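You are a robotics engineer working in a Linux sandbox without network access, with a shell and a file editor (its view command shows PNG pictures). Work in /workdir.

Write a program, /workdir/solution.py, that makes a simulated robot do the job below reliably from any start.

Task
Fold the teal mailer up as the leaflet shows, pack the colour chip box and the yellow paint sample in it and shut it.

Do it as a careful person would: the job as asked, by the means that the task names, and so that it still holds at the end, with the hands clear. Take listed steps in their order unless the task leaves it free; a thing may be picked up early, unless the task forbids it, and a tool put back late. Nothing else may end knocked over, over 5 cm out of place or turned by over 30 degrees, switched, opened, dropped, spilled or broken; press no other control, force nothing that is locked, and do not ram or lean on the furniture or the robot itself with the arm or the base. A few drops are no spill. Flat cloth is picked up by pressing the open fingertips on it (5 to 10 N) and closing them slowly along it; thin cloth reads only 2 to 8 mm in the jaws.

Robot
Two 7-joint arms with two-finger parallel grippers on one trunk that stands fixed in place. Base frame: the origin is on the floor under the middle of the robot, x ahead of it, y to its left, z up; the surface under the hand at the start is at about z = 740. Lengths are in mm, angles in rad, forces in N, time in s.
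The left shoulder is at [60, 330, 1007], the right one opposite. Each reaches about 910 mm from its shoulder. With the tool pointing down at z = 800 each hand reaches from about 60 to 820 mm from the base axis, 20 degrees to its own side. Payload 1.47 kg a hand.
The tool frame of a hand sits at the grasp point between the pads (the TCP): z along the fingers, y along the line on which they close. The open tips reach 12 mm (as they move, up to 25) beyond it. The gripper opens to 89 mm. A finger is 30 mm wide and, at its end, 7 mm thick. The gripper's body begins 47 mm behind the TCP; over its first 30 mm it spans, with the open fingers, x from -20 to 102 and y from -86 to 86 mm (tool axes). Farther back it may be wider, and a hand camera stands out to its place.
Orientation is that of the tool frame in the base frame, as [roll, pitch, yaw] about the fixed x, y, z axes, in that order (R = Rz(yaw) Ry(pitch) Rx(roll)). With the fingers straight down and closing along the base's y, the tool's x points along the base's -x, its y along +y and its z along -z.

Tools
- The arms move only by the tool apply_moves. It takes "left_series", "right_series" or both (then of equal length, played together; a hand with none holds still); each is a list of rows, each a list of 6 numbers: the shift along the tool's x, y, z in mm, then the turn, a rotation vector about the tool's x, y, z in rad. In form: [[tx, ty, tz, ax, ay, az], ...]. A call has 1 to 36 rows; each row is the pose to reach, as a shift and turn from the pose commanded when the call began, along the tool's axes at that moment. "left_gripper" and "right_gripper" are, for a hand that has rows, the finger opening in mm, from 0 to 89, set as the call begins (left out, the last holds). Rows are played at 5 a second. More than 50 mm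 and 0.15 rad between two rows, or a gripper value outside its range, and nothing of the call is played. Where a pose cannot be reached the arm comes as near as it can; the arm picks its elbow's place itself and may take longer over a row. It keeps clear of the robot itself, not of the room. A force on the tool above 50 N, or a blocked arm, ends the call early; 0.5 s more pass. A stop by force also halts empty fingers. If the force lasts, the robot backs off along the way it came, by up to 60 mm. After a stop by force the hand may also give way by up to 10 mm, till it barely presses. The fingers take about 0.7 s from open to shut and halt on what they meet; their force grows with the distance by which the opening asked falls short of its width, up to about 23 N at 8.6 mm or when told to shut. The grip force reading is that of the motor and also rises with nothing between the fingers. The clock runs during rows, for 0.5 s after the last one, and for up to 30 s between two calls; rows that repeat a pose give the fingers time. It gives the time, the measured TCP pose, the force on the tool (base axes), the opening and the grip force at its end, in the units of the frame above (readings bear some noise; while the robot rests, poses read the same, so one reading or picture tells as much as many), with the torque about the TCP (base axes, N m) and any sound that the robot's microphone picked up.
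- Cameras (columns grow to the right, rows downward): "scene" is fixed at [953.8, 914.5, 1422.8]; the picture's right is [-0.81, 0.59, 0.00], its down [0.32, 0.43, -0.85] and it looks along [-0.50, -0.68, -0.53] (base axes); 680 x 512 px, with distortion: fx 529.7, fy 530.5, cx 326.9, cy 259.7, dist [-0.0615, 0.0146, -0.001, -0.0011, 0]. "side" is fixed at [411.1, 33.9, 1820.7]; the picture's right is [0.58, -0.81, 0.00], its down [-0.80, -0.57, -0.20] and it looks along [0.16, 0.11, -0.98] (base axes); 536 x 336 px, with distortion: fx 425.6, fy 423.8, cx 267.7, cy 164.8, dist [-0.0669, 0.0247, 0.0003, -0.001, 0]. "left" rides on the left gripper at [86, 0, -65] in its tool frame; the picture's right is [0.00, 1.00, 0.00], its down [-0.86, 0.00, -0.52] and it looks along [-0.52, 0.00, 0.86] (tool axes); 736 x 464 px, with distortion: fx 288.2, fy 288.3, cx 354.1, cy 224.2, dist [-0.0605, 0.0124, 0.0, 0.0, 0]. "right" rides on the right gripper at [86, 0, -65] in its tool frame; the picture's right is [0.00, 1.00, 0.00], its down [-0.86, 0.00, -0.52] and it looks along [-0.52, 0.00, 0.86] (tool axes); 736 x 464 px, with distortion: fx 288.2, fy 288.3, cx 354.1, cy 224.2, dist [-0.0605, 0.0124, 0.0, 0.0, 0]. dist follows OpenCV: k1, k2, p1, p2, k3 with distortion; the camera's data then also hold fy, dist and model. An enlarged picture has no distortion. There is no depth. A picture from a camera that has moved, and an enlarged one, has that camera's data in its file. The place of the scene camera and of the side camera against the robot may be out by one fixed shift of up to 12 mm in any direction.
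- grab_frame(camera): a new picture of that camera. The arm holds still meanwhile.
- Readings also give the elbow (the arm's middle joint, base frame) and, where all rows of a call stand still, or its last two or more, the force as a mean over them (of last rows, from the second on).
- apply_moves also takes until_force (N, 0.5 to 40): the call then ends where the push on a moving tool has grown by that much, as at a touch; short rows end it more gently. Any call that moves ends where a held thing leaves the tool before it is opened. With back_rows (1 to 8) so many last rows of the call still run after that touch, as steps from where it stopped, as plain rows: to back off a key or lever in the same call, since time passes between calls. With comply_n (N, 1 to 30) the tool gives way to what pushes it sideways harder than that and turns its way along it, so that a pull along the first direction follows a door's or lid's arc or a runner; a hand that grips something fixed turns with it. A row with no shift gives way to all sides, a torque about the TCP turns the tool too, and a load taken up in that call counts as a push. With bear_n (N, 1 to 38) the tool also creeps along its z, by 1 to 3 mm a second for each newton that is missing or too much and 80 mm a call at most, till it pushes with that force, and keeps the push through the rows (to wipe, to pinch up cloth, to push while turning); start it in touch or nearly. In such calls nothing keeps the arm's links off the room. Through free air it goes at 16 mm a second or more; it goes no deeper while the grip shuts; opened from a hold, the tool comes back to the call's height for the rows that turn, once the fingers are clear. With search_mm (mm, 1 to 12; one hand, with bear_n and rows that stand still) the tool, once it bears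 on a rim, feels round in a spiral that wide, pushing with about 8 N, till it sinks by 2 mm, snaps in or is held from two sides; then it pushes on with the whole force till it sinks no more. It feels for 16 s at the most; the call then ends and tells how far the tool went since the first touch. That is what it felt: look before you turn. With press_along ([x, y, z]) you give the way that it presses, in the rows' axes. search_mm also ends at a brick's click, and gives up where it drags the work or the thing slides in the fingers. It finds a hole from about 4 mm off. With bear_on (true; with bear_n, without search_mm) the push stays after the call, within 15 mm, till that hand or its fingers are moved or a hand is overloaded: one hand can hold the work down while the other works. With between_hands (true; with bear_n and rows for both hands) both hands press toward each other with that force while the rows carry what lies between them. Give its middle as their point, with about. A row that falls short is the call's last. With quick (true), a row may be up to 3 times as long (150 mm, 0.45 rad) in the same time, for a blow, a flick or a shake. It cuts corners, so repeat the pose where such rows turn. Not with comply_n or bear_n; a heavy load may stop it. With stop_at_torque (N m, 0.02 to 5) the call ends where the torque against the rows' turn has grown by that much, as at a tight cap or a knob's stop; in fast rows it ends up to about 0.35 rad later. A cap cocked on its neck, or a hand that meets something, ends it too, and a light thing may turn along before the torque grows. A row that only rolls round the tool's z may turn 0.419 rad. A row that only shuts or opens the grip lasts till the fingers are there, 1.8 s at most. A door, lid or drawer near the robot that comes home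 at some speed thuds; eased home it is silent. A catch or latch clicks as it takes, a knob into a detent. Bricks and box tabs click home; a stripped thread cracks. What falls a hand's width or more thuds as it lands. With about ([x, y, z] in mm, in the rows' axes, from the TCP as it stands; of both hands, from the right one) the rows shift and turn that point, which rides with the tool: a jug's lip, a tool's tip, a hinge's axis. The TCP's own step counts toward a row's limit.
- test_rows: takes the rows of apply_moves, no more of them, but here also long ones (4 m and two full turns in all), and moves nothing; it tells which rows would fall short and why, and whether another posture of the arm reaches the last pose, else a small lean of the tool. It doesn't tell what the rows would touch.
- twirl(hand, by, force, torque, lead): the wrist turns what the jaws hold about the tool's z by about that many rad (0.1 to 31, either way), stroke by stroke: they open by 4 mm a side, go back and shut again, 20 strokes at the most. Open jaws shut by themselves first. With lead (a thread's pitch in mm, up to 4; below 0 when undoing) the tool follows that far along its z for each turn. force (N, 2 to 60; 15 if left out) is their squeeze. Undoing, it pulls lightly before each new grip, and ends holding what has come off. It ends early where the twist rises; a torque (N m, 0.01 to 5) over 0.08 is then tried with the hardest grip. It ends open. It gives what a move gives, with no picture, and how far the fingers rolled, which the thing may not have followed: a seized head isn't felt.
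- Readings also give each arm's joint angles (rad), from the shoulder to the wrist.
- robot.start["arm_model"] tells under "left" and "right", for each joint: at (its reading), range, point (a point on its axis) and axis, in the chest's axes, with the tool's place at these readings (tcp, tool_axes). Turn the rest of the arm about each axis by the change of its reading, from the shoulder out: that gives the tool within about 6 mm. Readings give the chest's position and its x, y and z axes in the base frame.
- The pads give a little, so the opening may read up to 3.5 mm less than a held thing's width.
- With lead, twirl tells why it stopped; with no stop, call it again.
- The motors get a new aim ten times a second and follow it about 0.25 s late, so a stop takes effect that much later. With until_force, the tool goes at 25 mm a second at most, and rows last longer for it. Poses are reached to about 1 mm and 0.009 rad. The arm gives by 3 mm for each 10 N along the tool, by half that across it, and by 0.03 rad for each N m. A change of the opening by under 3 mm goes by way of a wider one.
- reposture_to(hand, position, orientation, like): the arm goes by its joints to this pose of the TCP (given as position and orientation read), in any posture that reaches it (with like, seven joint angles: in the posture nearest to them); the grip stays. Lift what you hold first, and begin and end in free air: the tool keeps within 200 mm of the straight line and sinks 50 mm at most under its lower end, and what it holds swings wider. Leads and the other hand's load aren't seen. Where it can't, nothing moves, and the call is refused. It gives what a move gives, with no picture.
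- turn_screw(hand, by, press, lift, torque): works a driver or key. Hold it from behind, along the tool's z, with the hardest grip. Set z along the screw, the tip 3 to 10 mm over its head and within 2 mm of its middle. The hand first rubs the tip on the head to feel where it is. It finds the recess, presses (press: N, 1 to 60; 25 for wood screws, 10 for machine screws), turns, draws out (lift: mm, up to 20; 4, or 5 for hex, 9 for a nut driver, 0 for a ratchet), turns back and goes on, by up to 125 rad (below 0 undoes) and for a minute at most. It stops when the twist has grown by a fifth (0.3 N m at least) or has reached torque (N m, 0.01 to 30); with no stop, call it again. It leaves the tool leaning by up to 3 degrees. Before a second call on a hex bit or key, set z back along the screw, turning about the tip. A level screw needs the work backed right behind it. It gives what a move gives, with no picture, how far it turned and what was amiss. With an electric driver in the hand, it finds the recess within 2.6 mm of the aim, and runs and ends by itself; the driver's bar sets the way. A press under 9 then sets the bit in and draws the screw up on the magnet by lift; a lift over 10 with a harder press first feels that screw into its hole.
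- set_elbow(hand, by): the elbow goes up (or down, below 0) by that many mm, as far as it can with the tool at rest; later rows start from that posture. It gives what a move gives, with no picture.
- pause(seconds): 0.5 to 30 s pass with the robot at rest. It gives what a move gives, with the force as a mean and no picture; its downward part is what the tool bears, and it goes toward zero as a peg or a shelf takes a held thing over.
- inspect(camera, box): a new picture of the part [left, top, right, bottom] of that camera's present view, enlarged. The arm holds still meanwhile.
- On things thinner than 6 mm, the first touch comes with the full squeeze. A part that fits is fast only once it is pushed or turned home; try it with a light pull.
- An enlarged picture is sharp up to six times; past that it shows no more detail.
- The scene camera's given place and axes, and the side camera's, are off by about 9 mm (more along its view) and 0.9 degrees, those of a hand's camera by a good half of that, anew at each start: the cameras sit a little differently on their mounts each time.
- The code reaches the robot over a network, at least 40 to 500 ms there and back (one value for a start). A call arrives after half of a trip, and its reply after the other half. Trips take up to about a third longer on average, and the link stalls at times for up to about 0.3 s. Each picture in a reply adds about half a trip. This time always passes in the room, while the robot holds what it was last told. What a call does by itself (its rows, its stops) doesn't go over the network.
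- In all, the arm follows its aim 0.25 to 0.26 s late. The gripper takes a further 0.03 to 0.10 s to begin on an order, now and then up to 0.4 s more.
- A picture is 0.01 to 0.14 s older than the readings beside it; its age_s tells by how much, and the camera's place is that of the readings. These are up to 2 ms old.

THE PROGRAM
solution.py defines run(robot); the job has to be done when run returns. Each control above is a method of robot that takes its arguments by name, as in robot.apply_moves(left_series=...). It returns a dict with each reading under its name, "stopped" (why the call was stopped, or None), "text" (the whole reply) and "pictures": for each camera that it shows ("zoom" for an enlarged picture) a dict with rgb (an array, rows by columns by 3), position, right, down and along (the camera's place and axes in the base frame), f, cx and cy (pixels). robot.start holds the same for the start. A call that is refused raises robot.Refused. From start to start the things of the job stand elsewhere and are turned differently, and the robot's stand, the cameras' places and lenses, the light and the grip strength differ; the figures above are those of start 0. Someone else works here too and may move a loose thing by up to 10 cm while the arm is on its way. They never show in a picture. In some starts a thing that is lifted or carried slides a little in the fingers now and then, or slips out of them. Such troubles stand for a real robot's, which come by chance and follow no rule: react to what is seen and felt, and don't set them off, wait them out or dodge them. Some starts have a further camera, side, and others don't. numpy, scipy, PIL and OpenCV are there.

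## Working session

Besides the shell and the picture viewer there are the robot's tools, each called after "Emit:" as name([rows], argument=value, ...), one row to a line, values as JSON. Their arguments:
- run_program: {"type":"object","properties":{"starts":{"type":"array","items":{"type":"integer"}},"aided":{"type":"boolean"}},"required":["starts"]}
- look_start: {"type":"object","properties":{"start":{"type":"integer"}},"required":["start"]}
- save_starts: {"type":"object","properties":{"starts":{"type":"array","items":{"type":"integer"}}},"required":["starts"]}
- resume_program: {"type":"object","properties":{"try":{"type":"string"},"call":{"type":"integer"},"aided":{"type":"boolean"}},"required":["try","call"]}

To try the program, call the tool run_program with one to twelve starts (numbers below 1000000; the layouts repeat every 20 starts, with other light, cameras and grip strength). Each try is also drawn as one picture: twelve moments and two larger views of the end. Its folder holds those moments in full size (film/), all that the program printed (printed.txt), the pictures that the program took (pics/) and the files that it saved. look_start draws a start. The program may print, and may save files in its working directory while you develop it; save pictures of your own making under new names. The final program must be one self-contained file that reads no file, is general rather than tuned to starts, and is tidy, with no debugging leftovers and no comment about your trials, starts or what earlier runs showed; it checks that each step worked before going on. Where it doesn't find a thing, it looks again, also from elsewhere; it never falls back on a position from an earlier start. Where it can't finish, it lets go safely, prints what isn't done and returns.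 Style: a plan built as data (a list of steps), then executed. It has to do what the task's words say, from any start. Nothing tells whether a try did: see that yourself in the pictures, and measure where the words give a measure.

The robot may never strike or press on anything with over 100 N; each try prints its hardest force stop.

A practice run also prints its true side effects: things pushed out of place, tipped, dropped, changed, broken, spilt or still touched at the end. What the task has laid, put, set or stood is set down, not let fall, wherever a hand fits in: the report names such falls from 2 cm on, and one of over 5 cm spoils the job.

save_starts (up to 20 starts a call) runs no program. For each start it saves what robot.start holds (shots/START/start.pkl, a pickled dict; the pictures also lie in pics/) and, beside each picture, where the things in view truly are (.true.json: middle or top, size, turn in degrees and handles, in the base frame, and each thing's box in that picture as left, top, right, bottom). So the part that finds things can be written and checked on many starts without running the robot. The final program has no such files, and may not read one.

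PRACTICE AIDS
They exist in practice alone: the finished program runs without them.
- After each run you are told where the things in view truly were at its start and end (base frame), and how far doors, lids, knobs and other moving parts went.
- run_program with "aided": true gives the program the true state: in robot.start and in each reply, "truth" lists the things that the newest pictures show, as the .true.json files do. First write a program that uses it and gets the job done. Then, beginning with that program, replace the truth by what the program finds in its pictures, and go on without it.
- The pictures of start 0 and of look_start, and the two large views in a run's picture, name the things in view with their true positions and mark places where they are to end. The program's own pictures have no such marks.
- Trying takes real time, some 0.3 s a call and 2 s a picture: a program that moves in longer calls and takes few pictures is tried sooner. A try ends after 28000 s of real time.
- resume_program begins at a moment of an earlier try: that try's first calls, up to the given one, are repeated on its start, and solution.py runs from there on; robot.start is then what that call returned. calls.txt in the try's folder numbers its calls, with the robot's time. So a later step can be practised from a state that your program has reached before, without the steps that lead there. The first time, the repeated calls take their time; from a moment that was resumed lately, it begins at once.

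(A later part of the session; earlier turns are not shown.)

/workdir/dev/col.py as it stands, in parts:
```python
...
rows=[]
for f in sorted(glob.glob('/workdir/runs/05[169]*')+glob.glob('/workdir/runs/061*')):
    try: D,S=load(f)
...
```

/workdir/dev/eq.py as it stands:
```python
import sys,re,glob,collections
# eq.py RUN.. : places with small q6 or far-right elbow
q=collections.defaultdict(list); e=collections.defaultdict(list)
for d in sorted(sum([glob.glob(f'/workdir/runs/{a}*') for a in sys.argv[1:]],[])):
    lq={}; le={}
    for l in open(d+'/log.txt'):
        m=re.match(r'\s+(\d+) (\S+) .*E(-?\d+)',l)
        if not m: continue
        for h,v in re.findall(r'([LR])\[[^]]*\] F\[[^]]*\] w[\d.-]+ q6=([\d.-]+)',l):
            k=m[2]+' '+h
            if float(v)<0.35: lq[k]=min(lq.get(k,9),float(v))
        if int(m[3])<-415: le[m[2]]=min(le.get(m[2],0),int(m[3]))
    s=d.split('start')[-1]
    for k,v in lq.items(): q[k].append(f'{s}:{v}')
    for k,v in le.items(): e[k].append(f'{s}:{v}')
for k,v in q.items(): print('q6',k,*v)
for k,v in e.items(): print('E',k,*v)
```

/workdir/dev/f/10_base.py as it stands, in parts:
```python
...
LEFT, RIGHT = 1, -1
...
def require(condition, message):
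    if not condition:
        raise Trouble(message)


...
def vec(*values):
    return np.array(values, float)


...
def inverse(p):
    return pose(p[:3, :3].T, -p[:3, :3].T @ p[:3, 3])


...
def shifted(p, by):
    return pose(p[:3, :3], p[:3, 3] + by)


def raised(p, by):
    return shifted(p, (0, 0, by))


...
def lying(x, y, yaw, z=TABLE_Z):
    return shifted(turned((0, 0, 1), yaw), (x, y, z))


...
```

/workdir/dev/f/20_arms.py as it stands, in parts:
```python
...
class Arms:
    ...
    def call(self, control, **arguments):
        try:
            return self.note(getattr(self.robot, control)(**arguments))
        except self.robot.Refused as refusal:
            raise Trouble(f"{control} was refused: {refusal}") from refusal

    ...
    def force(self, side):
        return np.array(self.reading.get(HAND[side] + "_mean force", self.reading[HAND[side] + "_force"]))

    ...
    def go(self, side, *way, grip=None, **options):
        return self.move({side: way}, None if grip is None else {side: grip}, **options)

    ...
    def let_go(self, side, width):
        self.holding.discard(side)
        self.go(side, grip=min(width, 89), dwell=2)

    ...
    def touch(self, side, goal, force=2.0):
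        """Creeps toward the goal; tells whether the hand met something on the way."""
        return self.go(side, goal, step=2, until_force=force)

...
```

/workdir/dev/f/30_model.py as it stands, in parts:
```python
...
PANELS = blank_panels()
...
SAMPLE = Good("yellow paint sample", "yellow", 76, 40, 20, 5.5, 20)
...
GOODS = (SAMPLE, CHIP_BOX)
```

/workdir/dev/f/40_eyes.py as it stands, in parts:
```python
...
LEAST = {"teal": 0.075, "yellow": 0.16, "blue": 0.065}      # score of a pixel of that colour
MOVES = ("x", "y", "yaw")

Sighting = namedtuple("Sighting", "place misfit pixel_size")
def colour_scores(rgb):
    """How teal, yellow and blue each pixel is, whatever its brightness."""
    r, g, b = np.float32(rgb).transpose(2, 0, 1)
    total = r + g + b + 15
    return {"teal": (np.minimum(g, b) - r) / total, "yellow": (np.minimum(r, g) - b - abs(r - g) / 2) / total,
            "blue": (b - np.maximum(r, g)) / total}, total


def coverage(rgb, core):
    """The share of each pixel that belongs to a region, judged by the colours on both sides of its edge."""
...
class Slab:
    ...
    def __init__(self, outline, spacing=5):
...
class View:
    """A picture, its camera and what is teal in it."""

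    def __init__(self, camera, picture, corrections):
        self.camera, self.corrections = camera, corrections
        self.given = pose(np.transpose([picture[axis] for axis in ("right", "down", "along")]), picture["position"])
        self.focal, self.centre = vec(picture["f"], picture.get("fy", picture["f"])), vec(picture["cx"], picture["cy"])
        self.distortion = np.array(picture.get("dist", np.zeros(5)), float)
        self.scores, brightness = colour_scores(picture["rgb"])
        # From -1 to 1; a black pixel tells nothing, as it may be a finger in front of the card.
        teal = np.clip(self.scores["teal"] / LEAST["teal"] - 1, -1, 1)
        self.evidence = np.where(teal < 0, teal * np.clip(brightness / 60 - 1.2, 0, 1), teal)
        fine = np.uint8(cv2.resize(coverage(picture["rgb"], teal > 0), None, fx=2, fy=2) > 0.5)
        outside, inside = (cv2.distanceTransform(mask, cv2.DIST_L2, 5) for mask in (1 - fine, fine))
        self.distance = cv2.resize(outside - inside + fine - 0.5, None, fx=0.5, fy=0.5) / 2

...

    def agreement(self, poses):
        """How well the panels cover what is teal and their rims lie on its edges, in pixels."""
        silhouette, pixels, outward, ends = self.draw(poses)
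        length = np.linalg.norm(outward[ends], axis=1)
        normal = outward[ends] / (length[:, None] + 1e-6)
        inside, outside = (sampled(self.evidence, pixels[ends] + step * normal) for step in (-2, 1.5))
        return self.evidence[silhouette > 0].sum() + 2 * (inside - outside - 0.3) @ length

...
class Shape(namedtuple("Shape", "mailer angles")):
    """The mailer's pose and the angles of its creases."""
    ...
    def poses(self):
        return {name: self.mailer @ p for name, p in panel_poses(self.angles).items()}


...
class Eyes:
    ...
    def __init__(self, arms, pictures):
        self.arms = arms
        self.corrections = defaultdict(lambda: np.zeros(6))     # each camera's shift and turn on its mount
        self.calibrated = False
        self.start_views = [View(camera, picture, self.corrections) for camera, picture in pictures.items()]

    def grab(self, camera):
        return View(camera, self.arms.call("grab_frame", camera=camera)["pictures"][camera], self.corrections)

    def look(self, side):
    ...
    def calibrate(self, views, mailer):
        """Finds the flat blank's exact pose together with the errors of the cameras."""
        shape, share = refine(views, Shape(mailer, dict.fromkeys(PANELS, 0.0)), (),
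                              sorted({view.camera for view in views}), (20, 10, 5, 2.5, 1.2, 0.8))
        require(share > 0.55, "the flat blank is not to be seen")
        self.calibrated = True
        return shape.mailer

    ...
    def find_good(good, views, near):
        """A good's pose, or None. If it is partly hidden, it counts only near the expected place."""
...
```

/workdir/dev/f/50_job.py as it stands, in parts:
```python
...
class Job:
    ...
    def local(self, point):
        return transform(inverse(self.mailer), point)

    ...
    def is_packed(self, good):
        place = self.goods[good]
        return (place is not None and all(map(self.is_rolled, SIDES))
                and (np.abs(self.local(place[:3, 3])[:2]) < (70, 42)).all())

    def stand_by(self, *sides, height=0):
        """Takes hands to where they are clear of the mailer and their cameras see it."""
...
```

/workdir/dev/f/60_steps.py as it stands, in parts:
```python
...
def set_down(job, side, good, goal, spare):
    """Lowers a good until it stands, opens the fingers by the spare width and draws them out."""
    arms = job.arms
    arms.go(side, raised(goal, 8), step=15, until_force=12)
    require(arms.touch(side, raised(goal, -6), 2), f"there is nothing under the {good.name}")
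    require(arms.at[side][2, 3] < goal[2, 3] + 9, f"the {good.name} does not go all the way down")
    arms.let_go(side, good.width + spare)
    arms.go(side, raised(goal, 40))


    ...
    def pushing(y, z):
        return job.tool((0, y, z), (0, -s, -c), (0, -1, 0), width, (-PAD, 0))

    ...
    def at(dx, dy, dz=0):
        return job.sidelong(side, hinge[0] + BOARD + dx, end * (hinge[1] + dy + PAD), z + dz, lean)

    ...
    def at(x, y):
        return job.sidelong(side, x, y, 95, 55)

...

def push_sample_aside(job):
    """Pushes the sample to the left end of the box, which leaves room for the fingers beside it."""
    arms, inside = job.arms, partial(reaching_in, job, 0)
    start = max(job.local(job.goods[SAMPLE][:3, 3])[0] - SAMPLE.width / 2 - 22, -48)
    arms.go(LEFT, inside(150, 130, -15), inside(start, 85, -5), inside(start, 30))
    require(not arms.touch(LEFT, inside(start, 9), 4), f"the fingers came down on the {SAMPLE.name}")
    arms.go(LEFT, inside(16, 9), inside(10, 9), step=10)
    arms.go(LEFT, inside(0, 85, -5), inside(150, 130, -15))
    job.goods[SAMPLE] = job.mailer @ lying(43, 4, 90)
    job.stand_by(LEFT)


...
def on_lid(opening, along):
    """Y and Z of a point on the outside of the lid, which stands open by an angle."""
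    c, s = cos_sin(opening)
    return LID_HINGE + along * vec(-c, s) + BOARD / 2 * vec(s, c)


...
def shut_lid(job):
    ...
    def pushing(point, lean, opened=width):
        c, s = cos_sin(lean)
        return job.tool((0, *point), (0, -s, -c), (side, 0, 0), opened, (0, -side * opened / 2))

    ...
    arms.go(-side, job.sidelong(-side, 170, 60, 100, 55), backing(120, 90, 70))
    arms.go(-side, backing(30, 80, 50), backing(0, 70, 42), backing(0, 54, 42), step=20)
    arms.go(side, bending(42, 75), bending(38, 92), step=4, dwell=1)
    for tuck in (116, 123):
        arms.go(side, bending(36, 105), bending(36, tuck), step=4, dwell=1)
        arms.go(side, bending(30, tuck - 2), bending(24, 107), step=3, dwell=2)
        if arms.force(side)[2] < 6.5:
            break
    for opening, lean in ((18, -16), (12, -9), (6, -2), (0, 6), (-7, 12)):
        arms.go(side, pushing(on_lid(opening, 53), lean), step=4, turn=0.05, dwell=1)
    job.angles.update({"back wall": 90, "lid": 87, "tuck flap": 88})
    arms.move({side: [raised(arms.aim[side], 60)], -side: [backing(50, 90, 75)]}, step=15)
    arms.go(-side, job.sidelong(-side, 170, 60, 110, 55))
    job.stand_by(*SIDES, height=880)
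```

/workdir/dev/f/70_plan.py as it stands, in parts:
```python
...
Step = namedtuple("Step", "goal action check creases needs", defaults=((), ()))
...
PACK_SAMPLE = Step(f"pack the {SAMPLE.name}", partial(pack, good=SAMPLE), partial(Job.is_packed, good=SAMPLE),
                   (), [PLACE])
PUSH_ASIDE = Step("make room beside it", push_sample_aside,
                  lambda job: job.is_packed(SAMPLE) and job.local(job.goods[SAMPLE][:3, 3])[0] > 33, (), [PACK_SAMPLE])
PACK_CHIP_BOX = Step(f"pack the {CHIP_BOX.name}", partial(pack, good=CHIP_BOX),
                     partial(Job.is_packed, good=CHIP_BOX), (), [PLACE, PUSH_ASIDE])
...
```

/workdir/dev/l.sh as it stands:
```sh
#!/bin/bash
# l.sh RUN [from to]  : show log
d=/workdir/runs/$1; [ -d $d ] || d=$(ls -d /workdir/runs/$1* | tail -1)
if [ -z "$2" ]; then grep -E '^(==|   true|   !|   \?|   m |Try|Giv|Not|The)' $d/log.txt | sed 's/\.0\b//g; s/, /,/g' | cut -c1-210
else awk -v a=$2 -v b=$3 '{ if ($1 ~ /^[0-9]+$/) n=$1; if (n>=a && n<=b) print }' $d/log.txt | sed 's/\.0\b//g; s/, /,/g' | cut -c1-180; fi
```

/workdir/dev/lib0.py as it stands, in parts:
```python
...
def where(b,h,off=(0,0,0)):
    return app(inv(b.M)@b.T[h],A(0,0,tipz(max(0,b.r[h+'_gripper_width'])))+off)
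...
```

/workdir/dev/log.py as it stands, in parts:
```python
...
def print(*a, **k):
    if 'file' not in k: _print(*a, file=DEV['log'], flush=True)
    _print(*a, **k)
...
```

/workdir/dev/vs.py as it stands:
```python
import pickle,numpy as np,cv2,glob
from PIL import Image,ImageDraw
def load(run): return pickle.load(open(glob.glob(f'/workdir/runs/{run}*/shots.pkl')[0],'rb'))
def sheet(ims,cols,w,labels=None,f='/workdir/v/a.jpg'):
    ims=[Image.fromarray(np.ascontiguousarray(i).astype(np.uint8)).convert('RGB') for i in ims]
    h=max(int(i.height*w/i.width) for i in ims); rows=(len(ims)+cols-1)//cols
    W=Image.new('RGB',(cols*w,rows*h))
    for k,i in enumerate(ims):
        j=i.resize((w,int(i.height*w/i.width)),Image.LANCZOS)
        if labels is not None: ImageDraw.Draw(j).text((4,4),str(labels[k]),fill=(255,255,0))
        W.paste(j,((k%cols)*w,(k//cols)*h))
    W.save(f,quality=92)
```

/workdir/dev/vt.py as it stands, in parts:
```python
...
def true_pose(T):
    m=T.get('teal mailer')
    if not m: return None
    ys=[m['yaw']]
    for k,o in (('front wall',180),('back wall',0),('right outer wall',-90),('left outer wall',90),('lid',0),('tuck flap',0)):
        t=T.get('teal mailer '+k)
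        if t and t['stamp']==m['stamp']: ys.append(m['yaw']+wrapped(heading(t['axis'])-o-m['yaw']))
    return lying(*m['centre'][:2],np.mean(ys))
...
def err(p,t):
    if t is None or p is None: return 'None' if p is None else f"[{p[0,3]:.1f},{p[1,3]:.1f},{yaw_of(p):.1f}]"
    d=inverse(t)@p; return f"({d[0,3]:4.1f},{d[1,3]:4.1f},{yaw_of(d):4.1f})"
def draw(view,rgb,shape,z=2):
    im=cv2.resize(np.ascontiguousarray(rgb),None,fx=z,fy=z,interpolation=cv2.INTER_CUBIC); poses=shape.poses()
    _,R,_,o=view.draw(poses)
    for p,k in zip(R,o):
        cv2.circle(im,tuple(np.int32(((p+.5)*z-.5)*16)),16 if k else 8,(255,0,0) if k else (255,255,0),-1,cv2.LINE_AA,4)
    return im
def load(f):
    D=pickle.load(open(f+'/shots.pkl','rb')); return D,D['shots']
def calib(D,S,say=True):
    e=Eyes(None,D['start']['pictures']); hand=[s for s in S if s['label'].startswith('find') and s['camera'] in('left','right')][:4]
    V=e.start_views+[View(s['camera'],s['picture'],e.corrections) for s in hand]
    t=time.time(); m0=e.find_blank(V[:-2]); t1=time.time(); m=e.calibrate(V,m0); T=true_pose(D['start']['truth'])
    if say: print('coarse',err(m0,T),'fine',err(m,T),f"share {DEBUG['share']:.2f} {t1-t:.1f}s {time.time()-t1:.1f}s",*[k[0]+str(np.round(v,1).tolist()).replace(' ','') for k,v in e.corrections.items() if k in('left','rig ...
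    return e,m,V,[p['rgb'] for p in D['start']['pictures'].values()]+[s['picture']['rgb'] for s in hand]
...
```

Emit:
save_starts(starts=[360,361,362,363,364,365,366,367,368,369,370,371,372,373,374,375,376,377,378,379])

```text
shots/360: start.pkl, pics/000_scene.true.json, pics/000_right.true.json, pics/000_left.true.json, pics/000_side.true.json
shots/361: start.pkl, pics/000_scene.true.json, pics/000_right.true.json, pics/000_left.true.json, pics/000_side.true.json
shots/362: start.pkl, pics/000_scene.true.json, pics/000_right.true.json, pics/000_left.true.json, pics/000_side.true.json
shots/363: start.pkl, pics/000_scene.true.json, pics/000_right.true.json, pics/000_left.true.json, pics/000_side.true.json
shots/364: start.pkl, pics/000_scene.true.json, pics/000_right.true.json, pics/000_left.true.json, pics/000_side.true.json
shots/365: start.pkl, pics/000_scene.true.json, pics/000_right.true.json, pics/000_left.true.json, pics/000_side.true.json
shots/366: start.pkl, pics/000_scene.true.json, pics/000_right.true.json, pics/000_left.true.json, pics/000_side.true.json
shots/367: start.pkl, pics/000_scene.true.json, pics/000_right.true.json, pics/000_left.true.json, pics/000_side.true.json
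shots/368: start.pkl, pics/000_scene.true.json, pics/000_right.true.json, pics/000_left.true.json, pics/000_side.true.json
shots/369: start.pkl, pics/000_scene.true.json, pics/000_right.true.json, pics/000_left.true.json, pics/000_side.true.json
shots/370: start.pkl, pics/000_scene.true.json, pics/000_right.true.json, pics/000_left.true.json, pics/000_side.true.json
shots/371: start.pkl, pics/000_scene.true.json, pics/000_right.true.json, pics/000_left.true.json, pics/000_side.true.json
shots/372: start.pkl, pics/000_scene.true.json, pics/000_right.true.json, pics/000_left.true.json, pics/000_side.true.json
shots/373: start.pkl, pics/000_scene.true.json, pics/000_right.true.json, pics/000_left.true.json, pics/000_side.true.json
shots/374: start.pkl, pics/000_scene.true.json, pics/000_right.true.json, pics/000_left.true.json, pics/000_side.true.json
shots/375: start.pkl, pics/000_scene.true.json, pics/000_right.true.json, pics/000_left.true.json, pics/000_side.true.json
shots/376: start.pkl, pics/000_scene.true.json, pics/000_right.true.json, pics/000_left.true.json, pics/000_side.true.json
shots/377: start.pkl, pics/000_scene.true.json, pics/000_right.true.json, pics/000_left.true.json, pics/000_side.true.json
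shots/378: start.pkl, pics/000_scene.true.json, pics/000_right.true.json, pics/000_left.true.json, pics/000_side.true.json
shots/379: start.pkl, pics/000_scene.true.json, pics/000_right.true.json, pics/000_left.true.json, pics/000_side.true.json
```

```bash
cd /workdir && python3 - <<'E'
import json
d=json.load(open('shots/300/pics/000_scene.true.json'))
print(type(d), list(d)[:5] if isinstance(d,dict) else len(d))
T=d['things'] if isinstance(d,dict) else d
print([t for t in T if t['name'] in('teal mailer','colour chip box')])
E
```

```text
<class 'dict'> ['time_s', 'things']
[{'name': 'teal mailer', 'centre': [560.0, 73.0, 741.0], 'size': [166.0, 103.0, 3.0], 'yaw': -122.0, 'tilt': 0, 'foot_top_z': [740.0, 743.0], 'box': [297, 266, 373, 308]}, {'name': 'colour chip box', 'centre': [566.0, -156.0, 748.0], 'size': [70.0, 45.0, 17.0], 'yaw': 50.0, 'tilt': 0, 'foot_top_z': [740.0, 757.0], 'box': [356, 230, 383, 248]}]
```

```bash
cd /workdir && cat > dev/col2.py <<'E'
import sys,json; sys.argv=['x']
exec(open('/workdir/dev/vt.py').read().split("if __name__")[0])
rows=[]
for s in list(range(20))+list(range(300,380)):
    d=pickle.load(open(f'/workdir/shots/{s}/start.pkl','rb')); m=None
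    for c in d['pictures']:
        for t in json.load(open(f'/workdir/shots/{s}/pics/000_{c}.true.json'))['things']:
            if t['name']=='teal mailer': m=t
    if m is None: print('no truth',s); continue
    T=lying(*m['centre'][:2],m['yaw']); corr=defaultdict(lambda: np.zeros(6))
    for c,p in d['pictures'].items():
        v=View(c,p,corr); sil=v.draw(Shape(T,dict.fromkeys(PANELS,0.)).poses())[0]
        inner=cv2.erode(sil,np.ones((9,9)))>0; rgb=np.float32(p['rgb'])
        if inner.sum()<300: rows.append((s,c,0,0,*[np.nan]*3,*rgb.reshape(-1,3).mean(0),np.nan,np.nan,np.nan)); continue
        sc=v.scores['teal']; top=np.percentile(sc[inner],90); good=inner&(cv2.blur(sc,(3,3))>top-0.06)
        a=np.median(rgb[good],axis=0); hp=sc-cv2.blur(sc,(5,5)); noise=1.48*np.median(np.abs(hp[good]))
        g=rgb[...,1]; gx=np.hypot(cv2.Sobel(g,-1,1,0),cv2.Sobel(g,-1,0,1)); gb=cv2.GaussianBlur(g,(0,0),1.5); gx2=np.hypot(cv2.Sobel(gb,-1,1,0),cv2.Sobel(gb,-1,0,1))
        rows.append((s,c,inner.sum(),good.sum()/inner.sum(),*a,*rgb.reshape(-1,3).mean(0),noise,np.percentile(gx,99.5)/np.percentile(gx2,99.5),(rgb.max(-1)>250).mean()))
pickle.dump(rows,open('/tmp/rows2.pkl','wb'))
E
python3 dev/col2.py; python3 - <<'E'
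import pickle,numpy as np
np.set_printoptions(suppress=True,linewidth=200)
R=pickle.load(open('/tmp/rows2.pkl','rb'))
A=np.array([r[2:] for r in R]); n,fr,a,m,noise,sharp,sat=A[:,0],A[:,1],A[:,2:5],A[:,5:8],A[:,8],A[:,9],A[:,10]
P=[0,1,5,25,50,75,95,99,100]; pc=lambda x:np.nanpercentile(x,P).round(3)
sc=(np.minimum(a[:,1],a[:,2])-a[:,0])/(a.sum(1)+15)
print(len(R),'no blank',[r[:2] for r in R if r[2]==0][:8],(n==0).sum())
for k,x in (('score',sc),('frac',fr[n>0]),('lnr/g',np.log(a[:,0]/a[:,1])),('lnb/g',np.log(a[:,2]/a[:,1])),('g',a[:,1]),('mean g',m[:,1]),('noise',noise),('sharp',sharp),('sat',sat)): print(k,pc(x))
def show(I,t):
    print(t)
    for i in I: print('  ',R[i][:2],int(n[i]),fr[i].round(2),a[i],m[i].round(),sc[i].round(3),noise[i].round(3),sharp[i].round(2),sat[i].round(2))
o=np.where(n>0)[0]
show(o[np.argsort(sc[o])[:10]],'low'); show(o[np.argsort(-sc[o])[:4]],'high'); show(o[np.argsort(fr[o])[:4]],'hidden'); show(o[np.argsort(-noise[o])[:3]],'noisy'); show(o[np.argsort(a[o,1])[:3]],'dark'); show(o[np.argsort(-a[o,1])[:3]],'bright');show(o[np.argsort(sharp[o])[:3]],'blur')
E
```

```text
400 no blank [(17, 'left'), (317, 'left'), (324, 'left'), (337, 'left'), (339, 'side'), (361, 'left'), (371, 'left')] 7
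score [0.126 0.141 0.151 0.167 0.181 0.191 0.202 0.211 0.227]
frac [0.582 0.752 0.846 0.931 0.968 0.983 0.994 0.996 0.998]
lnr/g [-0.91  -0.799 -0.755 -0.723 -0.693 -0.671 -0.635 -0.612 -0.547]
lnb/g [-0.119 -0.109 -0.093 -0.058 -0.031  0.     0.028  0.043  0.085]
g [ 77.    84.    88.    98.   106.   116.   134.4  148.08 161.  ]
mean g [ 75.987  93.176  98.064 108.616 116.907 125.859 139.117 147.052 162.524]
noise [0.002 0.002 0.003 0.003 0.004 0.004 0.005 0.005 0.005]
sharp [1.377 1.494 1.565 1.755 1.911 2.057 2.265 2.34  2.406]
sat [0.    0.    0.    0.    0.    0.015 0.059 0.083 0.135]
low
   (315, 'side') 5358 0.95 [ 59. 102.  93.] [154. 131. 109.] 0.126 0.004 1.89 0.06
   (12, 'scene') 20864 0.99 [ 59. 107.  95.] [127. 108.  81.] 0.13 0.003 2.21 0.01
   (303, 'side') 5650 0.95 [ 55. 103.  92.] [150. 134. 109.] 0.14 0.003 1.72 0.03
   (360, 'left') 19935 0.95 [ 68. 126. 113.] [148. 125.  92.] 0.14 0.003 1.82 0.0
   (0, 'side') 11448 0.91 [ 58. 107.  97.] [131. 111.  86.] 0.141 0.004 2.26 0.0
   (363, 'scene') 16300 0.85 [50. 92. 84.] [121. 103.  80.] 0.141 0.004 2.24 0.01
   (360, 'right') 34719 0.93 [ 66. 123. 111.] [137. 121.  92.] 0.143 0.003 1.94 0.0
   (371, 'scene') 12209 0.99 [ 59. 110. 100.] [129. 115.  94.] 0.144 0.003 1.98 0.02
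   (2, 'left') 38151 0.97 [ 55. 104.  94.] [130. 114.  84.] 0.146 0.003 1.81 0.0
   (321, 'side') 6308 0.98 [ 55. 105.  95.] [144. 126. 101.] 0.148 0.004 1.91 0.05
high
   (355, 'side') 9065 0.98 [31. 77. 80.] [103. 113. 106.] 0.227 0.005 1.74 0.05
   (7, 'right') 35157 0.94 [ 58. 136. 147.] [113. 123. 111.] 0.219 0.003 1.79 0.0
   (324, 'side') 8048 0.96 [ 52. 116. 117.] [115. 120. 108.] 0.213 0.004 2.12 0.01
   (17, 'scene') 19964 0.87 [ 51. 113. 113.] [121. 128. 116.] 0.212 0.004 1.92 0.06
hidden
   (329, 'side') 7360 0.58 [ 55. 105. 102.] [148. 129. 110.] 0.17 0.004 1.98 0.05
   (355, 'scene') 4183 0.73 [47. 92. 95.] [146. 135. 126.] 0.181 0.005 1.68 0.03
   (312, 'scene') 12175 0.74 [50. 97. 90.] [125. 114.  92.] 0.159 0.004 1.9 0.0
   (371, 'right') 13667 0.75 [ 75. 145. 133.] [133. 122.  98.] 0.158 0.002 1.38 0.0
noisy
   (323, 'scene') 1738 0.81 [ 55. 111. 113.] [139. 135. 125.] 0.19 0.005 1.92 0.0
   (14, 'side') 3738 0.93 [46. 95. 94.] [128. 120. 107.] 0.192 0.005 2.07 0.01
   (343, 'scene') 12076 0.85 [39. 90. 98.] [105. 112. 114.] 0.211 0.005 1.99 0.05
dark
   (355, 'side') 9065 0.98 [31. 77. 80.] [103. 113. 106.] 0.227 0.005 1.74 0.05
   (367, 'scene') 14739 0.76 [40. 79. 74.] [113. 105.  91.] 0.163 0.005 1.9 0.0
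   (335, 'side') 8768 0.93 [40. 83. 81.] [103.  99.  87.] 0.187 0.005 2.19 0.0
bright
   (356, 'side') 9057 0.95 [ 82. 161. 160.] [174. 163. 142.] 0.187 0.003 2.11 0.06
   (331, 'left') 8400 0.99 [ 84. 161. 157.] [156. 134. 105.] 0.175 0.002 1.76 0.0
   (331, 'right') 12363 0.92 [ 80. 151. 145.] [151. 135. 113.] 0.166 0.003 1.63 0.0
blur
   (371, 'right') 13667 0.75 [ 75. 145. 133.] [133. 122.  98.] 0.158 0.002 1.38 0.0
   (319, 'right') 13933 0.97 [ 61. 118. 109.] [110.  98.  79.] 0.158 0.003 1.46 0.0
   (335, 'left') 31194 0.97 [46. 94. 93.] [111. 104.  85.] 0.19 0.003 1.48 0.0
```

```bash
cd /workdir && python3 - <<'E'
p='dev/f/40_eyes.py'; s=open(p).read()
def rep(a,b):
    global s
    assert s.count(a)==1,a
    s=s.replace(a,b)
rep('''MOVES = ("x", "y", "yaw")
''','''TEAL = vec(0.5, 1, 0.97)        # red, green and blue of the card in a camera with no colour cast
MOVES = ("x", "y", "yaw")
''')
rep('''    r, g, b = np.float32(rgb).transpose(2, 0, 1)''','''    r, g, b = rgb.transpose(2, 0, 1)''')
rep('''    def __init__(self, camera, picture, corrections):
''','''    def __init__(self, camera, picture, corrections, gains=1):
''')
rep('''        self.scores, brightness = colour_scores(picture["rgb"])
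''','''        self.rgb = np.float32(picture["rgb"])
        self.classify(gains)

    def classify(self, gains):
        """Scores the colours, scaled by the gains, and maps the distance from the edge of what is teal."""
        rgb = self.rgb * np.float32(gains)
        self.scores, brightness = colour_scores(rgb)
''')
rep('''coverage(picture["rgb"], teal > 0)''','''coverage(rgb, teal > 0)''')
rep('''    def agreement(self, poses):''','''    def card_colours(self, poses):
        """The colours of those pixels on the panels that are much more teal than most others."""
        teal = self.scores["teal"]
        return self.rgb[(self.draw(poses)[0] > 0) & (teal > np.median(teal) + 0.15)]

    def agreement(self, poses):''')
rep('''        self.calibrated = False
''','''        self.gains = defaultdict(lambda: 1)                     # and the gains that undo its colour cast
        self.calibrated = False
''')
rep('''        return View(camera, self.arms.call("grab_frame", camera=camera)["pictures"][camera], self.corrections)
''','''        picture = self.arms.call("grab_frame", camera=camera)["pictures"][camera]
        return View(camera, picture, self.corrections, self.gains[camera])
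''')
rep('''        """Finds the flat blank's exact pose together with the errors of the cameras."""
        shape, share = refine(views, Shape(mailer, dict.fromkeys(PANELS, 0.0)), (),
                              sorted({view.camera for view in views}), (20, 10, 5, 2.5, 1.2, 0.8))
''','''        """Balances the cameras' colours on the flat blank, then fits its pose and their errors."""
        shape, cameras = Shape(mailer, dict.fromkeys(PANELS, 0.0)), sorted({view.camera for view in views})
        for camera in cameras:
            colours = np.vstack([view.card_colours(shape.poses()) for view in views if view.camera == camera])
            if len(colours) > 1000:
                self.gains[camera] = TEAL * np.median(colours[:, 1:2] / (colours + 0.5), axis=0)
        for view in views:
            view.classify(self.gains[view.camera])
        shape, share = refine(views, shape, (), cameras, (20, 10, 5, 2.5, 1.2, 0.8))
''')
open(p,'w').write(s)

p='dev/f/60_steps.py'; s=open(p).read()
rep('''    for opening, lean in ((18, -16), (12, -9), (6, -2), (0, 6), (-7, 12)):
        arms.go(side, pushing(on_lid(opening, 53), lean), step=4, turn=0.05, dwell=1)
''','''    # The flap is now behind the front wall; the fingers open a little, or they would clamp the lid.
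    for opening, lean in ((19, -13), (12, -6), (6, 0), (0, 6), (-7, 12)):
        require(arms.force(side)[2] < 18, "the lid is stuck")
        arms.go(side, pushing(on_lid(opening, 53), lean, 56), grip=56, step=4, turn=0.05, dwell=1)
''')
open(p,'w').write(s)
E
cat > /tmp/t2.py <<'E'
import sys; sys.argv=['x']
exec(open('/workdir/dev/vt.py').read().split("if __name__")[0])
DEBUG={}
_r=refine
def refine(*a,**k):
    r=_r(*a,**k); DEBUG['share']=r[1]; return r
G=[]
for f in sorted(glob.glob('/workdir/runs/061*')+glob.glob('/workdir/runs/056_start7')+glob.glob('/workdir/runs/059_start11[24]')):
    D,S=load(f); print(f[-8:],end=' '); e,m,V,rgbs=calib(D,S,False); T=true_pose(D['start']['truth'])
    print(err(m,T),round(DEBUG['share'],2),*[k[:2]+str(np.round(v*np.ones(3),2)[::2].tolist()).replace(' ','') for k,v in e.gains.items()],end=' ')
    G+=[v*np.ones(3) for v in e.gains.values()]
    for g in GOODS:
        t=D['start']['truth'].get(g.name); p=e.find_good(g,V,m); print(err(p,t and lying(*t['centre'][:2],t['yaw'])),end=' ')
    print()
print(np.median(G,axis=0))
E
python3 /tmp/t2.py
```

```text
6_start7 ( 1.2,-1.0,-0.3) 0.8 le[0.92,0.99] ri[1.16,0.89] sc[1.04,0.94] si[0.98,0.95] (-1.5,-0.9,179.2) ( 1.7,-0.0,-0.1) 
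start112 (-0.5, 1.7, 0.1) 0.77 le[0.96,1.04] ri[0.92,1.04] sc[0.94,1.06] si[0.89,1.08] (-0.1, 5.6,179.6) ( 0.4, 2.1, 0.0) 
start114 (-1.5,-0.1, 0.1) 0.8 le[0.95,1.04] ri[0.92,1.06] sc[0.98,1.05] si[0.95,1.07] (-0.2,-0.1, 0.6) (-0.8,-3.0,-179.7) 
start120 ( 0.2,-0.8,-0.1) 0.85 le[0.95,1.04] ri[0.94,1.04] sc[0.99,1.0] si[0.96,1.05] ( 1.2, 1.9,-178.3) ( 3.0, 2.5,-0.2) 
start121 (-2.5, 1.8,-0.0) 0.81 le[1.02,0.97] ri[1.05,0.95] sc[1.02,0.95] si[0.93,1.01] ( 1.4, 0.9,178.3) ( 1.0, 1.8,-0.4) 
start122 ( 0.2,-0.1,-0.1) 0.85 le[0.73,1.19] ri[0.99,1.01] sc[0.97,1.02] si[0.96,1.04] ( 1.7,-0.7,-0.2) ( 1.0, 1.5,-0.1) 
start123 (-0.7, 0.4, 0.0) 0.82 le[0.95,1.07] ri[0.92,1.07] sc[0.91,1.08] si[0.94,1.0] ( 3.4, 3.4, 0.7) (-0.6,-2.3,-179.4) 
start125 (-0.7, 0.1, 0.3) 0.84 le[0.96,1.02] ri[0.99,0.99] sc[1.02,0.99] si[0.98,1.0] (-2.1, 0.7,179.9) ( 1.9,-1.7, 0.3) 
start127 ( 0.5,-0.9,-0.2) 0.8 le[0.94,1.03] ri[1.0,0.99] sc[0.99,0.99] si[0.99,0.99] ( 0.1, 1.0,179.5) ( 2.5,-2.4, 0.5) 
start128 ( 0.8,-1.3,-0.1) 0.79 le[0.98,1.02] ri[0.98,1.03] sc[0.99,1.03] si[0.98,1.03] ( 4.2, 3.4,178.9) (-2.6,-1.7,179.7) 
start130 ( 1.0, 1.0, 0.1) 0.84 le[1.02,0.97] ri[1.0,0.99] sc[0.97,1.01] si[1.03,0.99] (-0.9,-0.2,-0.3) (-1.2, 0.1,-179.9) 
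start131 ( 1.2,-2.1, 0.4) 0.8 le[1.0,0.97] ri[0.96,0.98] sc[1.0,0.99] si[0.96,1.0] ( 0.6,-0.9,179.7) (-3.1,-1.4,-178.7) 
start133 (-0.5, 0.9, 0.3) 0.84 le[0.99,1.01] ri[0.97,1.01] sc[1.03,0.97] si[0.99,1.01] (-1.2,-0.3,-0.1) ( 1.5,-0.3,-179.2) 
start140 (-0.3,-0.6, 0.1) 0.79 le[1.04,0.98] ri[1.05,0.96] sc[0.99,1.03] si[0.98,1.04] (-2.6, 4.3,-178.3) ( 3.8, 1.1, 0.2) 
start143 (-0.0, 1.9, 0.1) 0.87 le[1.08,0.92] ri[1.02,0.94] sc[1.03,0.95] si[1.03,0.91] ( 1.7, 1.5, 0.3) (-3.8,-1.2,-179.8) 
[0.98260343 0.99543381 1.00798596]
```

```bash
cd /workdir && sed -i 's/TEAL = vec(0.5, 1, 0.97)        #/TEAL = vec(0.51, 1, 0.96)       #/' dev/f/40_eyes.py; python3 dev/eq.py 061 | grep -v "^q6 .*raise_front\|scoop"; for r in 061_start123 059_start114 059_start117; do dev/l.sh $r | grep -A1 -E "^== fold (in|up the back)" | sed 's/ call.*clicks [0-9]//; s/|.*//' | cut -c1-150; echo; done; grep -B3 -A3 unwind runs/061_start123/log.txt | cut -c1-160 | sed 's/\.0\b//g; s/, /,/g'
```

```text
q6 fold_front_wall L 120:0.2 123:0.2 127:0.2 130:0.2 131:0.1 140:0.2 143:0.2
q6 fly<fold_back_wall L 120:0.3 121:0.3 123:0.3 125:0.3 127:0.3 128:0.3 131:0.3 133:0.3 140:0.3
q6 fold_back_wall L 120:0.3 121:0.3 123:0.3 125:0.3 127:0.2 128:0.3 130:0.3 133:0.3 140:0.3 143:0.2
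q6 fold_front_wall R 121:-0.4 125:-0.2
q6 push_nearer L 123:0.2 143:0.2
q6 touch<hold_down R 123:-0.5 130:0.3 143:-0.5
q6 unwind<stand_by R 123:0.1 143:0.2
q6 shut_lid L 127:0.3
== fold up the back wall M(538,36.5,89.1) FW=78 BW=85 Lbe=-15 Rbe=-14 
   true M(540,40,89.6) BW=86 Lbe=-15 Rbe=-15 FW=78 
--
== fold in the right ears M(536.9,39.3,88.9) FW=83 BW=74 Lbe=-16 Rfe=85 Rbe=82 
   true M(538,41,88.9) BW=73 Lbe=-15 Rbe=82 Rfe=84 FW=80 
--
== fold in the left ears M(533.8,37.7,88.7) FW=80 BW=74 Lfe=82 Lbe=62 Rfe=89 Rbe=86 
   true M(535,40,88.9) BW=74 Lbe=63 Rbe=82 Rfe=84 FW=80 Lfe=87 
--
== fold in the left ears M(532.8,37.6,88.5) FW=81 BW=76 Lfe=88 Lbe=86 Lh2=4 Rfe=90 Rbe=86 
   true M(534,40,88.9) BW=74 Lbe=87 Rbe=82 Rfe=84 FW=80 Lfe=91 

== fold up the back wall M(536.2,41.4,90.2) FW=79 BW=86 Lbe=-15 Rbe=-16 
   true M(539,39,89.6) FW=77 Lbe=-16 BW=86 Rbe=-16 
--
== fold in the right ears M(533.2,41.1,90.7) FW=80 BW=73 Lbe=-16 Rfe=86 Rbe=64 
   true M(535,39,90) FW=80 Rfe=88 Lbe=-16 BW=72 Rbe=65 
--
== fold in the right ears M(530.8,41.2,91.4) FW=83 BW=74 Lbe=-16 Rfe=89 Rbe=87 Rh2=4 
   true M(533,39,90.7) FW=80 Rfe=92 Lbe=-16 BW=73 Rbe=88 
--
== fold in the left ears M(530,39.5,91.8) FW=84 BW=77 Lfe=89 Lbe=83 Rfe=90 Rbe=87 Rh2=4 
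   true M(531,38,91.1) FW=81 Rfe=92 Lfe=85 Lbe=82 BW=76 Rbe=88 

== fold up the back wall M(533.5,38.2,89.2) FW=82 BW=86 Lfe=-5 Lbe=-15 Rbe=-16 
   true M(537,38,88.9) Lbe=-16 FW=79 Rbe=-16 BW=86 
--
== fold in the right ears M(530.2,39.4,89.2) FW=85 BW=73 Lbe=-18 Rfe=84 Rbe=65 
   true M(533,39,88.9) Lbe=-16 FW=84 Rfe=86 Rbe=65 BW=73 
--
== fold in the right ears M(527.9,40.2,89.2) FW=85 BW=76 Lbe=-17 Rfe=83 Rbe=88 Rh2=4 
   true M(530,39,88.9) Lbe=-16 FW=84 Rfe=91 Rbe=88 BW=75 
--
== fold in the left ears M(538.8,38.7,90.2) FW=86 BW=76 Lfe=95 Lbe=84 Rfe=86 Rbe=88 Rh2=4 
   true M(540,39,90) Lfe=86 Lbe=84 FW=84 Rfe=90 Rbe=88 BW=75 

  80 raise_front_wall<fold_front_wall L[-26.4,-41.9,33.2] F[1,-4.1,0.5] w21.3 q6=1.1 R[-19.6,30.2,13.5] F[0.4,1.5,32.5] w0 q6=-0.6 E-157
  81 take<raise_front_wall L[-26.3,-50.2,32.4] F[0.9,0.7,3.3] w3.3 q6=0.9 R[-19.6,30.2,13.5] F[1.3,0.9,31.5] w0 q6=-0.6 E-157
  82 raise_front_wall<fold_front_wall L[-27.7,-50.6,32.2] F[-1.3,0.7,3.5] w2.7 q6=0.9 R[-95.3,77.2,77] F[-0.2,0.2,-0.8] w0 q6=-0.5 E-208
  83 unwind<stand_by L[-27.6,-50.5,32.2] F[-0.5,1.2,3.5] w2.7 q6=0.9 R[-89.1,71.4,238.3] F[0.3,-0.9,0.6] w0 q6=0.1 E-224
  85 fly<stand_by L[-26.8,-51.1,32.2] F[-0.6,-0.5,3.5] w2.7 q6=0.9 R[-261.8,-90.5,150] F[0.1,0.4,1] w0 q6=1.4 E-322
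  86 carry_mailer<fold_front_wall L[-143.2,-25.1,32.2] F[-0.2,-0.3,1.9] w2.7 q6=0.9 E-324
  87 carry_mailer<fold_front_wall L[-16.3,-54.1,32.2] F[-1.5,-0.1,2.3] w2.7 q6=0.9 E-324
```

```bash
cd /workdir && for r in 061_start143 059_start114; do grep -B5 -A16 "Trying to pack" runs/$r/log.txt | grep -v elbow | sed 's/\.0\b//g; s/, /,/g; s/ q6=[0-9.]*//g; s/ E-[0-9]*//; s/FW=.*|/|/' | cut -c1-150 | grep -v "fly<stand"; echo; done
```

```text
  268 touch<pick_up L[395.4,-20.1,9.9] F[-0.7,0.5,1.1] w67.9
  269 take<pick_up L[395.5,-19.3,5.4] F[-0.1,-0.2,0.1] w39.2
  270 fly<pack L[190.8,-10.1,19] F[0.2,0.2,-0.5] w38
   ! 271 stopped in row 2 (left hand): the held thing left the tool; the commanded pose is now the measured one
  271 pack L[184.2,-12.6,36.2] F[-0.9,-1.4,2.5] w0
Trying to pack the yellow paint sample: it slipped out of the fingers.
  272 let_go<clear_hands L[186.8,-9.1,30] F[-0.1,0.1,-0] w12.3
  273 clear_hands L[188,-20.1,101.3] F[-0.4,0.1,0.4] w12.3
  274 let_go<clear_hands R[-189.6,-29.6,150.2] F[-0.1,0,-0] w0.1
  275 clear_hands R[-231.1,-43,202.7] F[1,0.4,1.1] w0.1
   m share 0.88 err(0.5,2,0.4) cpu 0.9 
== pack the yellow paint sample call 281 t=548 cpu=35 clicks 2 M(529,39.5,90.4) | (535.7,230.9,-1.7) (524.9,-350.1,-53.7)
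   true M(531,39,90) BW=86 Rh3=90 Lbe=89 Rbe=89 Rh2=89 Rh1=90 Lh1=90 Lh2=93 Lh3=86 Lfe=89 | (536,231,-1) (521,-355,180)
  282 fly<pick_up L[190.9,-8.6,111] F[-1,-0.3,-0.1] w67.8
  284 fly<pick_up L[191.2,-7,54.9] F[-0.3,0.4,0.2] w67.8
  286 pick_up<pack L[190.5,-10.3,33.9] F[0.2,-0.5,-0.7] w67.8
  287 touch<pick_up L[190.8,-10.1,9.9] F[0.2,-0,-0.2] w67.8
  288 take<pick_up L[190.9,-9.1,5.3] F[-0.1,-0.1,0.1] w39.4
  289 fly<pack L[190.6,-9.7,19.1] F[0.1,0.1,0.3] w39.4
  290 pack L[20.6,4.5,76.9] F[0.2,0.3,-0.2] w39.2

  262 pick_up<pack L[396.4,-38.3,34.9] F[-0,-0.4,-0.3] w67.9
  263 touch<pick_up L[395.5,-37.2,10.6] F[0.9,0.1,-0.1] w67.9
  264 take<pick_up L[395.5,-36.2,5.6] F[-0,0,0.1] w39.1
   ! 265 stopped in row 7 (left hand): the held thing left the tool; the commanded pose is now the measured one
  265 fly<pack L[191.1,-7,19.7] F[-0.7,-0.3,-0.4] w0.1
Trying to pack the yellow paint sample: it slipped out of the fingers.
  266 let_go<clear_hands L[191.2,-7,19.1] F[-0.1,-0.2,-0.2] w11.9
  267 clear_hands L[191.4,-16.9,88.8] F[-0.4,0.5,0.1] w11.9
  268 let_go<clear_hands R[-190.4,-22.8,151] F[0.1,-0.2,-0.1] w0
  269 clear_hands R[-231.8,-34.7,205] F[-0.6,0.3,0.2] w0
   m share 0.82 err(0.9,1.2,0.5) cpu 1.3 Lh2+5
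== pack the yellow paint sample call 275 t=518 cpu=39 clicks 2 M(527.7,38.8,92.8) | (530.6,274.5,3.9) (597,-398.2,13.2)
   true M(529,38,92.2) | (531,274,4) (597,-401,-167)
  276 fly<pick_up L[236.7,-15,110.4] F[0.7,-0.2,-0.5] w67.9
  278 fly<pick_up L[236.2,-14.8,55.8] F[0.1,1.1,-0.4] w67.9
  280 pick_up<pack L[236.4,-15.1,35] F[0.6,-0.2,0.4] w67.9
  281 touch<pick_up L[235.5,-14.2,10.9] F[0.7,0.1,0] w67.9
  282 take<pick_up L[235.5,-13.5,6.4] F[0.1,0.1,0.1] w39.4
  283 fly<pack L[188.7,-10.6,20.8] F[0.4,-0.6,0.4] w39.4
  284 pack L[21.6,5.5,76] F[-0.5,0.3,-0.5] w39.4
```

```bash
cd /workdir && python3 - <<'E'
def rep(a,b):
    global s
    assert s.count(a)==1,a
    s=s.replace(a,b)
p='dev/f/60_steps.py'; s=open(p).read()
rep('''    require(arms.at[side][2, 3] < goal[2, 3] + 9, f"the {good.name} does not go all the way down")
''','''    # If it has come to stand on the other good, there is still room for the lid.
    require(arms.at[side][2, 3] < goal[2, 3] + 27, f"the {good.name} does not go down far enough")
''')
rep('''    arms.let_go(side, good.width + spare)
    arms.go(side, raised(goal, 40))
''','''    arms.let_go(side, good.width + spare)
    arms.go(side, raised(arms.aim[side], 40))
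''')
rep('''def push_sample_aside(job):
    """Pushes the sample to the left end of the box, which leaves room for the fingers beside it."""
    arms, inside = job.arms, partial(reaching_in, job, 0)
    start = max(job.local(job.goods[SAMPLE][:3, 3])[0] - SAMPLE.width / 2 - 22, -48)
    arms.go(LEFT, inside(150, 130, -15), inside(start, 85, -5), inside(start, 30))
    require(not arms.touch(LEFT, inside(start, 9), 4), f"the fingers came down on the {SAMPLE.name}")
    arms.go(LEFT, inside(16, 9), inside(10, 9), step=10)
    arms.go(LEFT, inside(0, 85, -5), inside(150, 130, -15))
    job.goods[SAMPLE] = job.mailer @ lying(43, 4, 90)
    job.stand_by(LEFT)
''','''def sample_span(job):
    """From which X to which the sample lies in the mailer."""
    place = inverse(job.mailer) @ job.goods[SAMPLE]
    return place[0, 3] + vec(-0.5, 0.5) * (np.abs(place[0, :2]) @ (SAMPLE.length, SAMPLE.width))


def sample_is_aside(job):
    """Whether the sample lies at the left end of the box, or else too far right to be pushed there."""
    return job.is_packed(SAMPLE) and (sample_span(job)[1] > 54 or sample_span(job)[0] < -34)


def push_sample_aside(job):
    """Pushes the sample to the left end of the box, which leaves room for the fingers beside it."""
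    arms, inside = job.arms, partial(reaching_in, job, 0)
    right, left = sample_span(job)
    start, end = max(right - 22, -48), right + 58 - left
    arms.go(LEFT, inside(150, 130, -15), inside(start, 85, -5), inside(start, 30))
    require(not arms.touch(LEFT, inside(start, 9), 4), f"the fingers came down on the {SAMPLE.name}")
    arms.go(LEFT, inside(end, 9), inside(end - 6, 9), step=10)
    arms.go(LEFT, inside(end - 16, 85, -5), inside(150, 130, -15))
    job.goods[SAMPLE] = shifted(job.goods[SAMPLE], (65 - left) * job.mailer[:3, 0])
    job.stand_by(LEFT)
''')
open(p,'w').write(s)
p='dev/f/70_plan.py'; s=open(p).read()
rep('''PUSH_ASIDE = Step("make room beside it", push_sample_aside,
                  lambda job: job.is_packed(SAMPLE) and job.local(job.goods[SAMPLE][:3, 3])[0] > 33, (), [PACK_SAMPLE])
''','''PUSH_ASIDE = Step("make room beside it", push_sample_aside, sample_is_aside, (), [PACK_SAMPLE])
''')
open(p,'w').write(s)
E
for r in runs/061_* runs/059_*; do grep -A1 -E "^== (pack the y|make room b)" $r/log.txt | grep -v "^--" | tail -4 | sed -E 's/ call.*clicks [0-9]//; s/\) [A-Za-z].*\|/)/; s/\) \([^)]*\)$/)/; s/== (pack|make)[a-z ]*/\1 /; s/   true /t/' | tr '\n' ' '; echo; done | head -24
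```

```text
pack M(529.5,38.7,90.1) (523.7,58.2,1.5) tM(531.0,38.0,90.0) (520.0,57.0,180.0) make M(529.6,38.5,90.1) (523.1,81.2,3.6) tM(531.0,38.0,90.0) (520.0,79.0,-174.0) 
pack M(536.8,41.1,89.8) (525.2,63.1,-0.9) tM(539.0,43.0,90.0) (528.0,61.0,179.0) make M(536.8,41.3,89.8) (524.7,85.6,-1.1) tM(539.0,43.0,90.0) (527.0,82.0,-179.0) 

pack M(528.9,37.5,88.7) (520.4,55.5,-3.5) tM(531.0,39.0,88.2) (522.0,55.0,-2.0) make M(529.3,37.0,88.5) (518.2,82.1,5.2) tM(531.0,39.0,88.2) (522.0,81.0,-1.0) 
pack M(528.5,40.3,92.4) (522.0,60.5,1.7) tM(530.0,41.0,91.8) (519.0,60.0,-178.0) make M(528.5,40.3,92.4) (520.9,83.5,6.0) tM(530.0,41.0,91.8) (517.0,81.0,-173.0) 
pack M(532.1,40.8,89.8) (522.3,61.0,-3.2) tM(534.0,41.0,90.0) (522.0,61.0,180.0) make M(532.1,40.9,89.8) (525.0,85.5,1.3) tM(534.0,41.0,90.0) (523.0,82.0,-179.0) 
pack M(526.2,37.1,88.8) (522.7,56.9,-0.9) tM(529.0,38.0,88.9) (517.0,58.0,178.0) make M(526.2,36.8,88.8) (521.7,78.7,0.5) tM(529.0,38.0,88.9) (518.0,78.0,-177.0) 
pack M(528.5,39.5,90.1) (524.8,60.0,-2.8) tM(530.0,40.0,90.0) (524.0,60.0,0.0) make M(528.1,39.6,90.0) (509.3,82.5,4.0) tM(530.0,40.0,90.0) (522.0,80.0,5.0) 
pack M(533.5,37.3,90.6) (529.0,59.0,1.1) tM(534.0,36.0,90.7) (527.0,57.0,-179.0) make M(533.5,37.3,90.7) (530.0,82.1,3.4) tM(534.0,36.0,90.7) (526.0,78.0,-176.0) 
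pack M(533.6,36.5,91.3) (520.3,55.9,-4.0) tM(535.0,37.0,90.6) (528.0,54.0,1.0) make M(534.0,36.4,91.4) (518.4,80.8,2.9) tM(535.0,37.0,90.7) (527.0,78.0,2.0) 
pack M(533.8,32.6,90.0) (524.3,54.6,0.0) tM(535.0,35.0,90.0) (524.0,52.0,180.0) make M(533.9,32.4,90.0) (524.2,76.3,3.7) tM(535.0,35.0,90.0) (524.0,73.0,-176.0) 
pack M(529.1,39.3,90.3) (520.2,62.5,2.0) tM(531.0,39.0,90.0) (524.0,60.0,2.0) make M(529.1,39.2,90.3) (512.8,83.5,2.8) tM(531.0,39.0,90.0) (523.0,81.0,4.0) 
pack M(537.5,39.7,89.8) (528.7,61.2,-5.2) tM(541.0,41.0,90.0) (530.0,60.0,-180.0) make M(537.8,39.7,89.8) (527.2,81.8,-0.5) tM(541.0,41.0,90.0) (529.0,81.0,-177.0) 
pack M(527.9,39.5,90.1) (515.6,59.9,-0.6) tM(529.0,40.0,90.0) (517.0,59.0,180.0) make M(528.2,39.6,90.1) (515.7,83.2,-0.8) tM(529.0,40.0,90.0) (518.0,81.0,-175.0) 
pack M(532.3,36.9,90.1) (522.1,57.7,-1.9) tM(534.0,37.0,90.0) (522.0,57.0,-180.0) make M(532.1,37.0,90.1) (522.5,79.8,3.7) tM(534.0,37.0,90.0) (523.0,78.0,-176.0) 
pack M(527.4,35.3,92.4) (524.2,56.0,-2.7) tM(529.0,36.0,92.2) (517.0,54.0,-178.0) make M(527.4,35.2,92.4) (522.5,80.8,3.9) tM(529.0,36.0,92.2) (516.0,77.0,-175.0) 
pack M(526.1,36.9,89.9) (521.1,61.0,-5.4) tM(528.0,38.0,90.0) (516.0,57.0,180.0) make M(526.2,36.8,89.9) (519.7,84.3,4.3) tM(528.0,38.0,90.0) (517.0,78.0,-178.0) 
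pack M(527.8,38.8,92.8) (520.2,58.4,5.1) tM(529.0,38.0,92.2) (523.0,58.0,4.0) make M(527.6,39.1,92.8) (518.5,80.9,9.5) tM(529.0,38.0,92.2) (521.0,79.0,11.0) 
pack M(528.9,45.4,86.6) (523.7,66.0,-3.8) tM(531.0,45.0,87.1) (526.0,66.0,-3.0) make M(529.6,45.1,86.5) (522.5,86.4,1.6) tM(531.0,45.0,87.1) (525.0,86.0,2.0) 
pack M(535.4,42.3,87.5) (526.3,62.2,7.5) tM(536.0,43.0,87.8) (527.0,63.0,178.0) make M(535.5,42.4,87.4) (527.4,85.0,3.5) tM(536.0,43.0,87.8) (527.0,85.0,-179.0) 
pack M(534.5,37.5,90.0) (526.4,62.0,1.0) tM(537.0,38.0,90.0) (531.0,57.0,0.0) make M(534.6,37.5,90.0) (520.4,81.3,2.6) tM(537.0,38.0,90.0) (530.0,80.0,4.0) 
pack M(526.1,36.9,89.3) (513.6,55.7,-2.6) tM(528.0,38.0,89.5) (517.0,56.0,180.0) make M(526.2,36.5,89.3) (513.2,78.3,-1.4) tM(528.0,38.0,89.5) (517.0,78.0,-177.0) 
pack M(533.3,39.1,89.1) (521.3,57.8,-0.4) tM(535.0,39.0,88.9) (525.0,58.0,179.0) make M(533.3,39.0,89.1) (519.4,85.7,-3.7) tM(535.0,39.0,88.9) (524.0,81.0,-177.0) 
```

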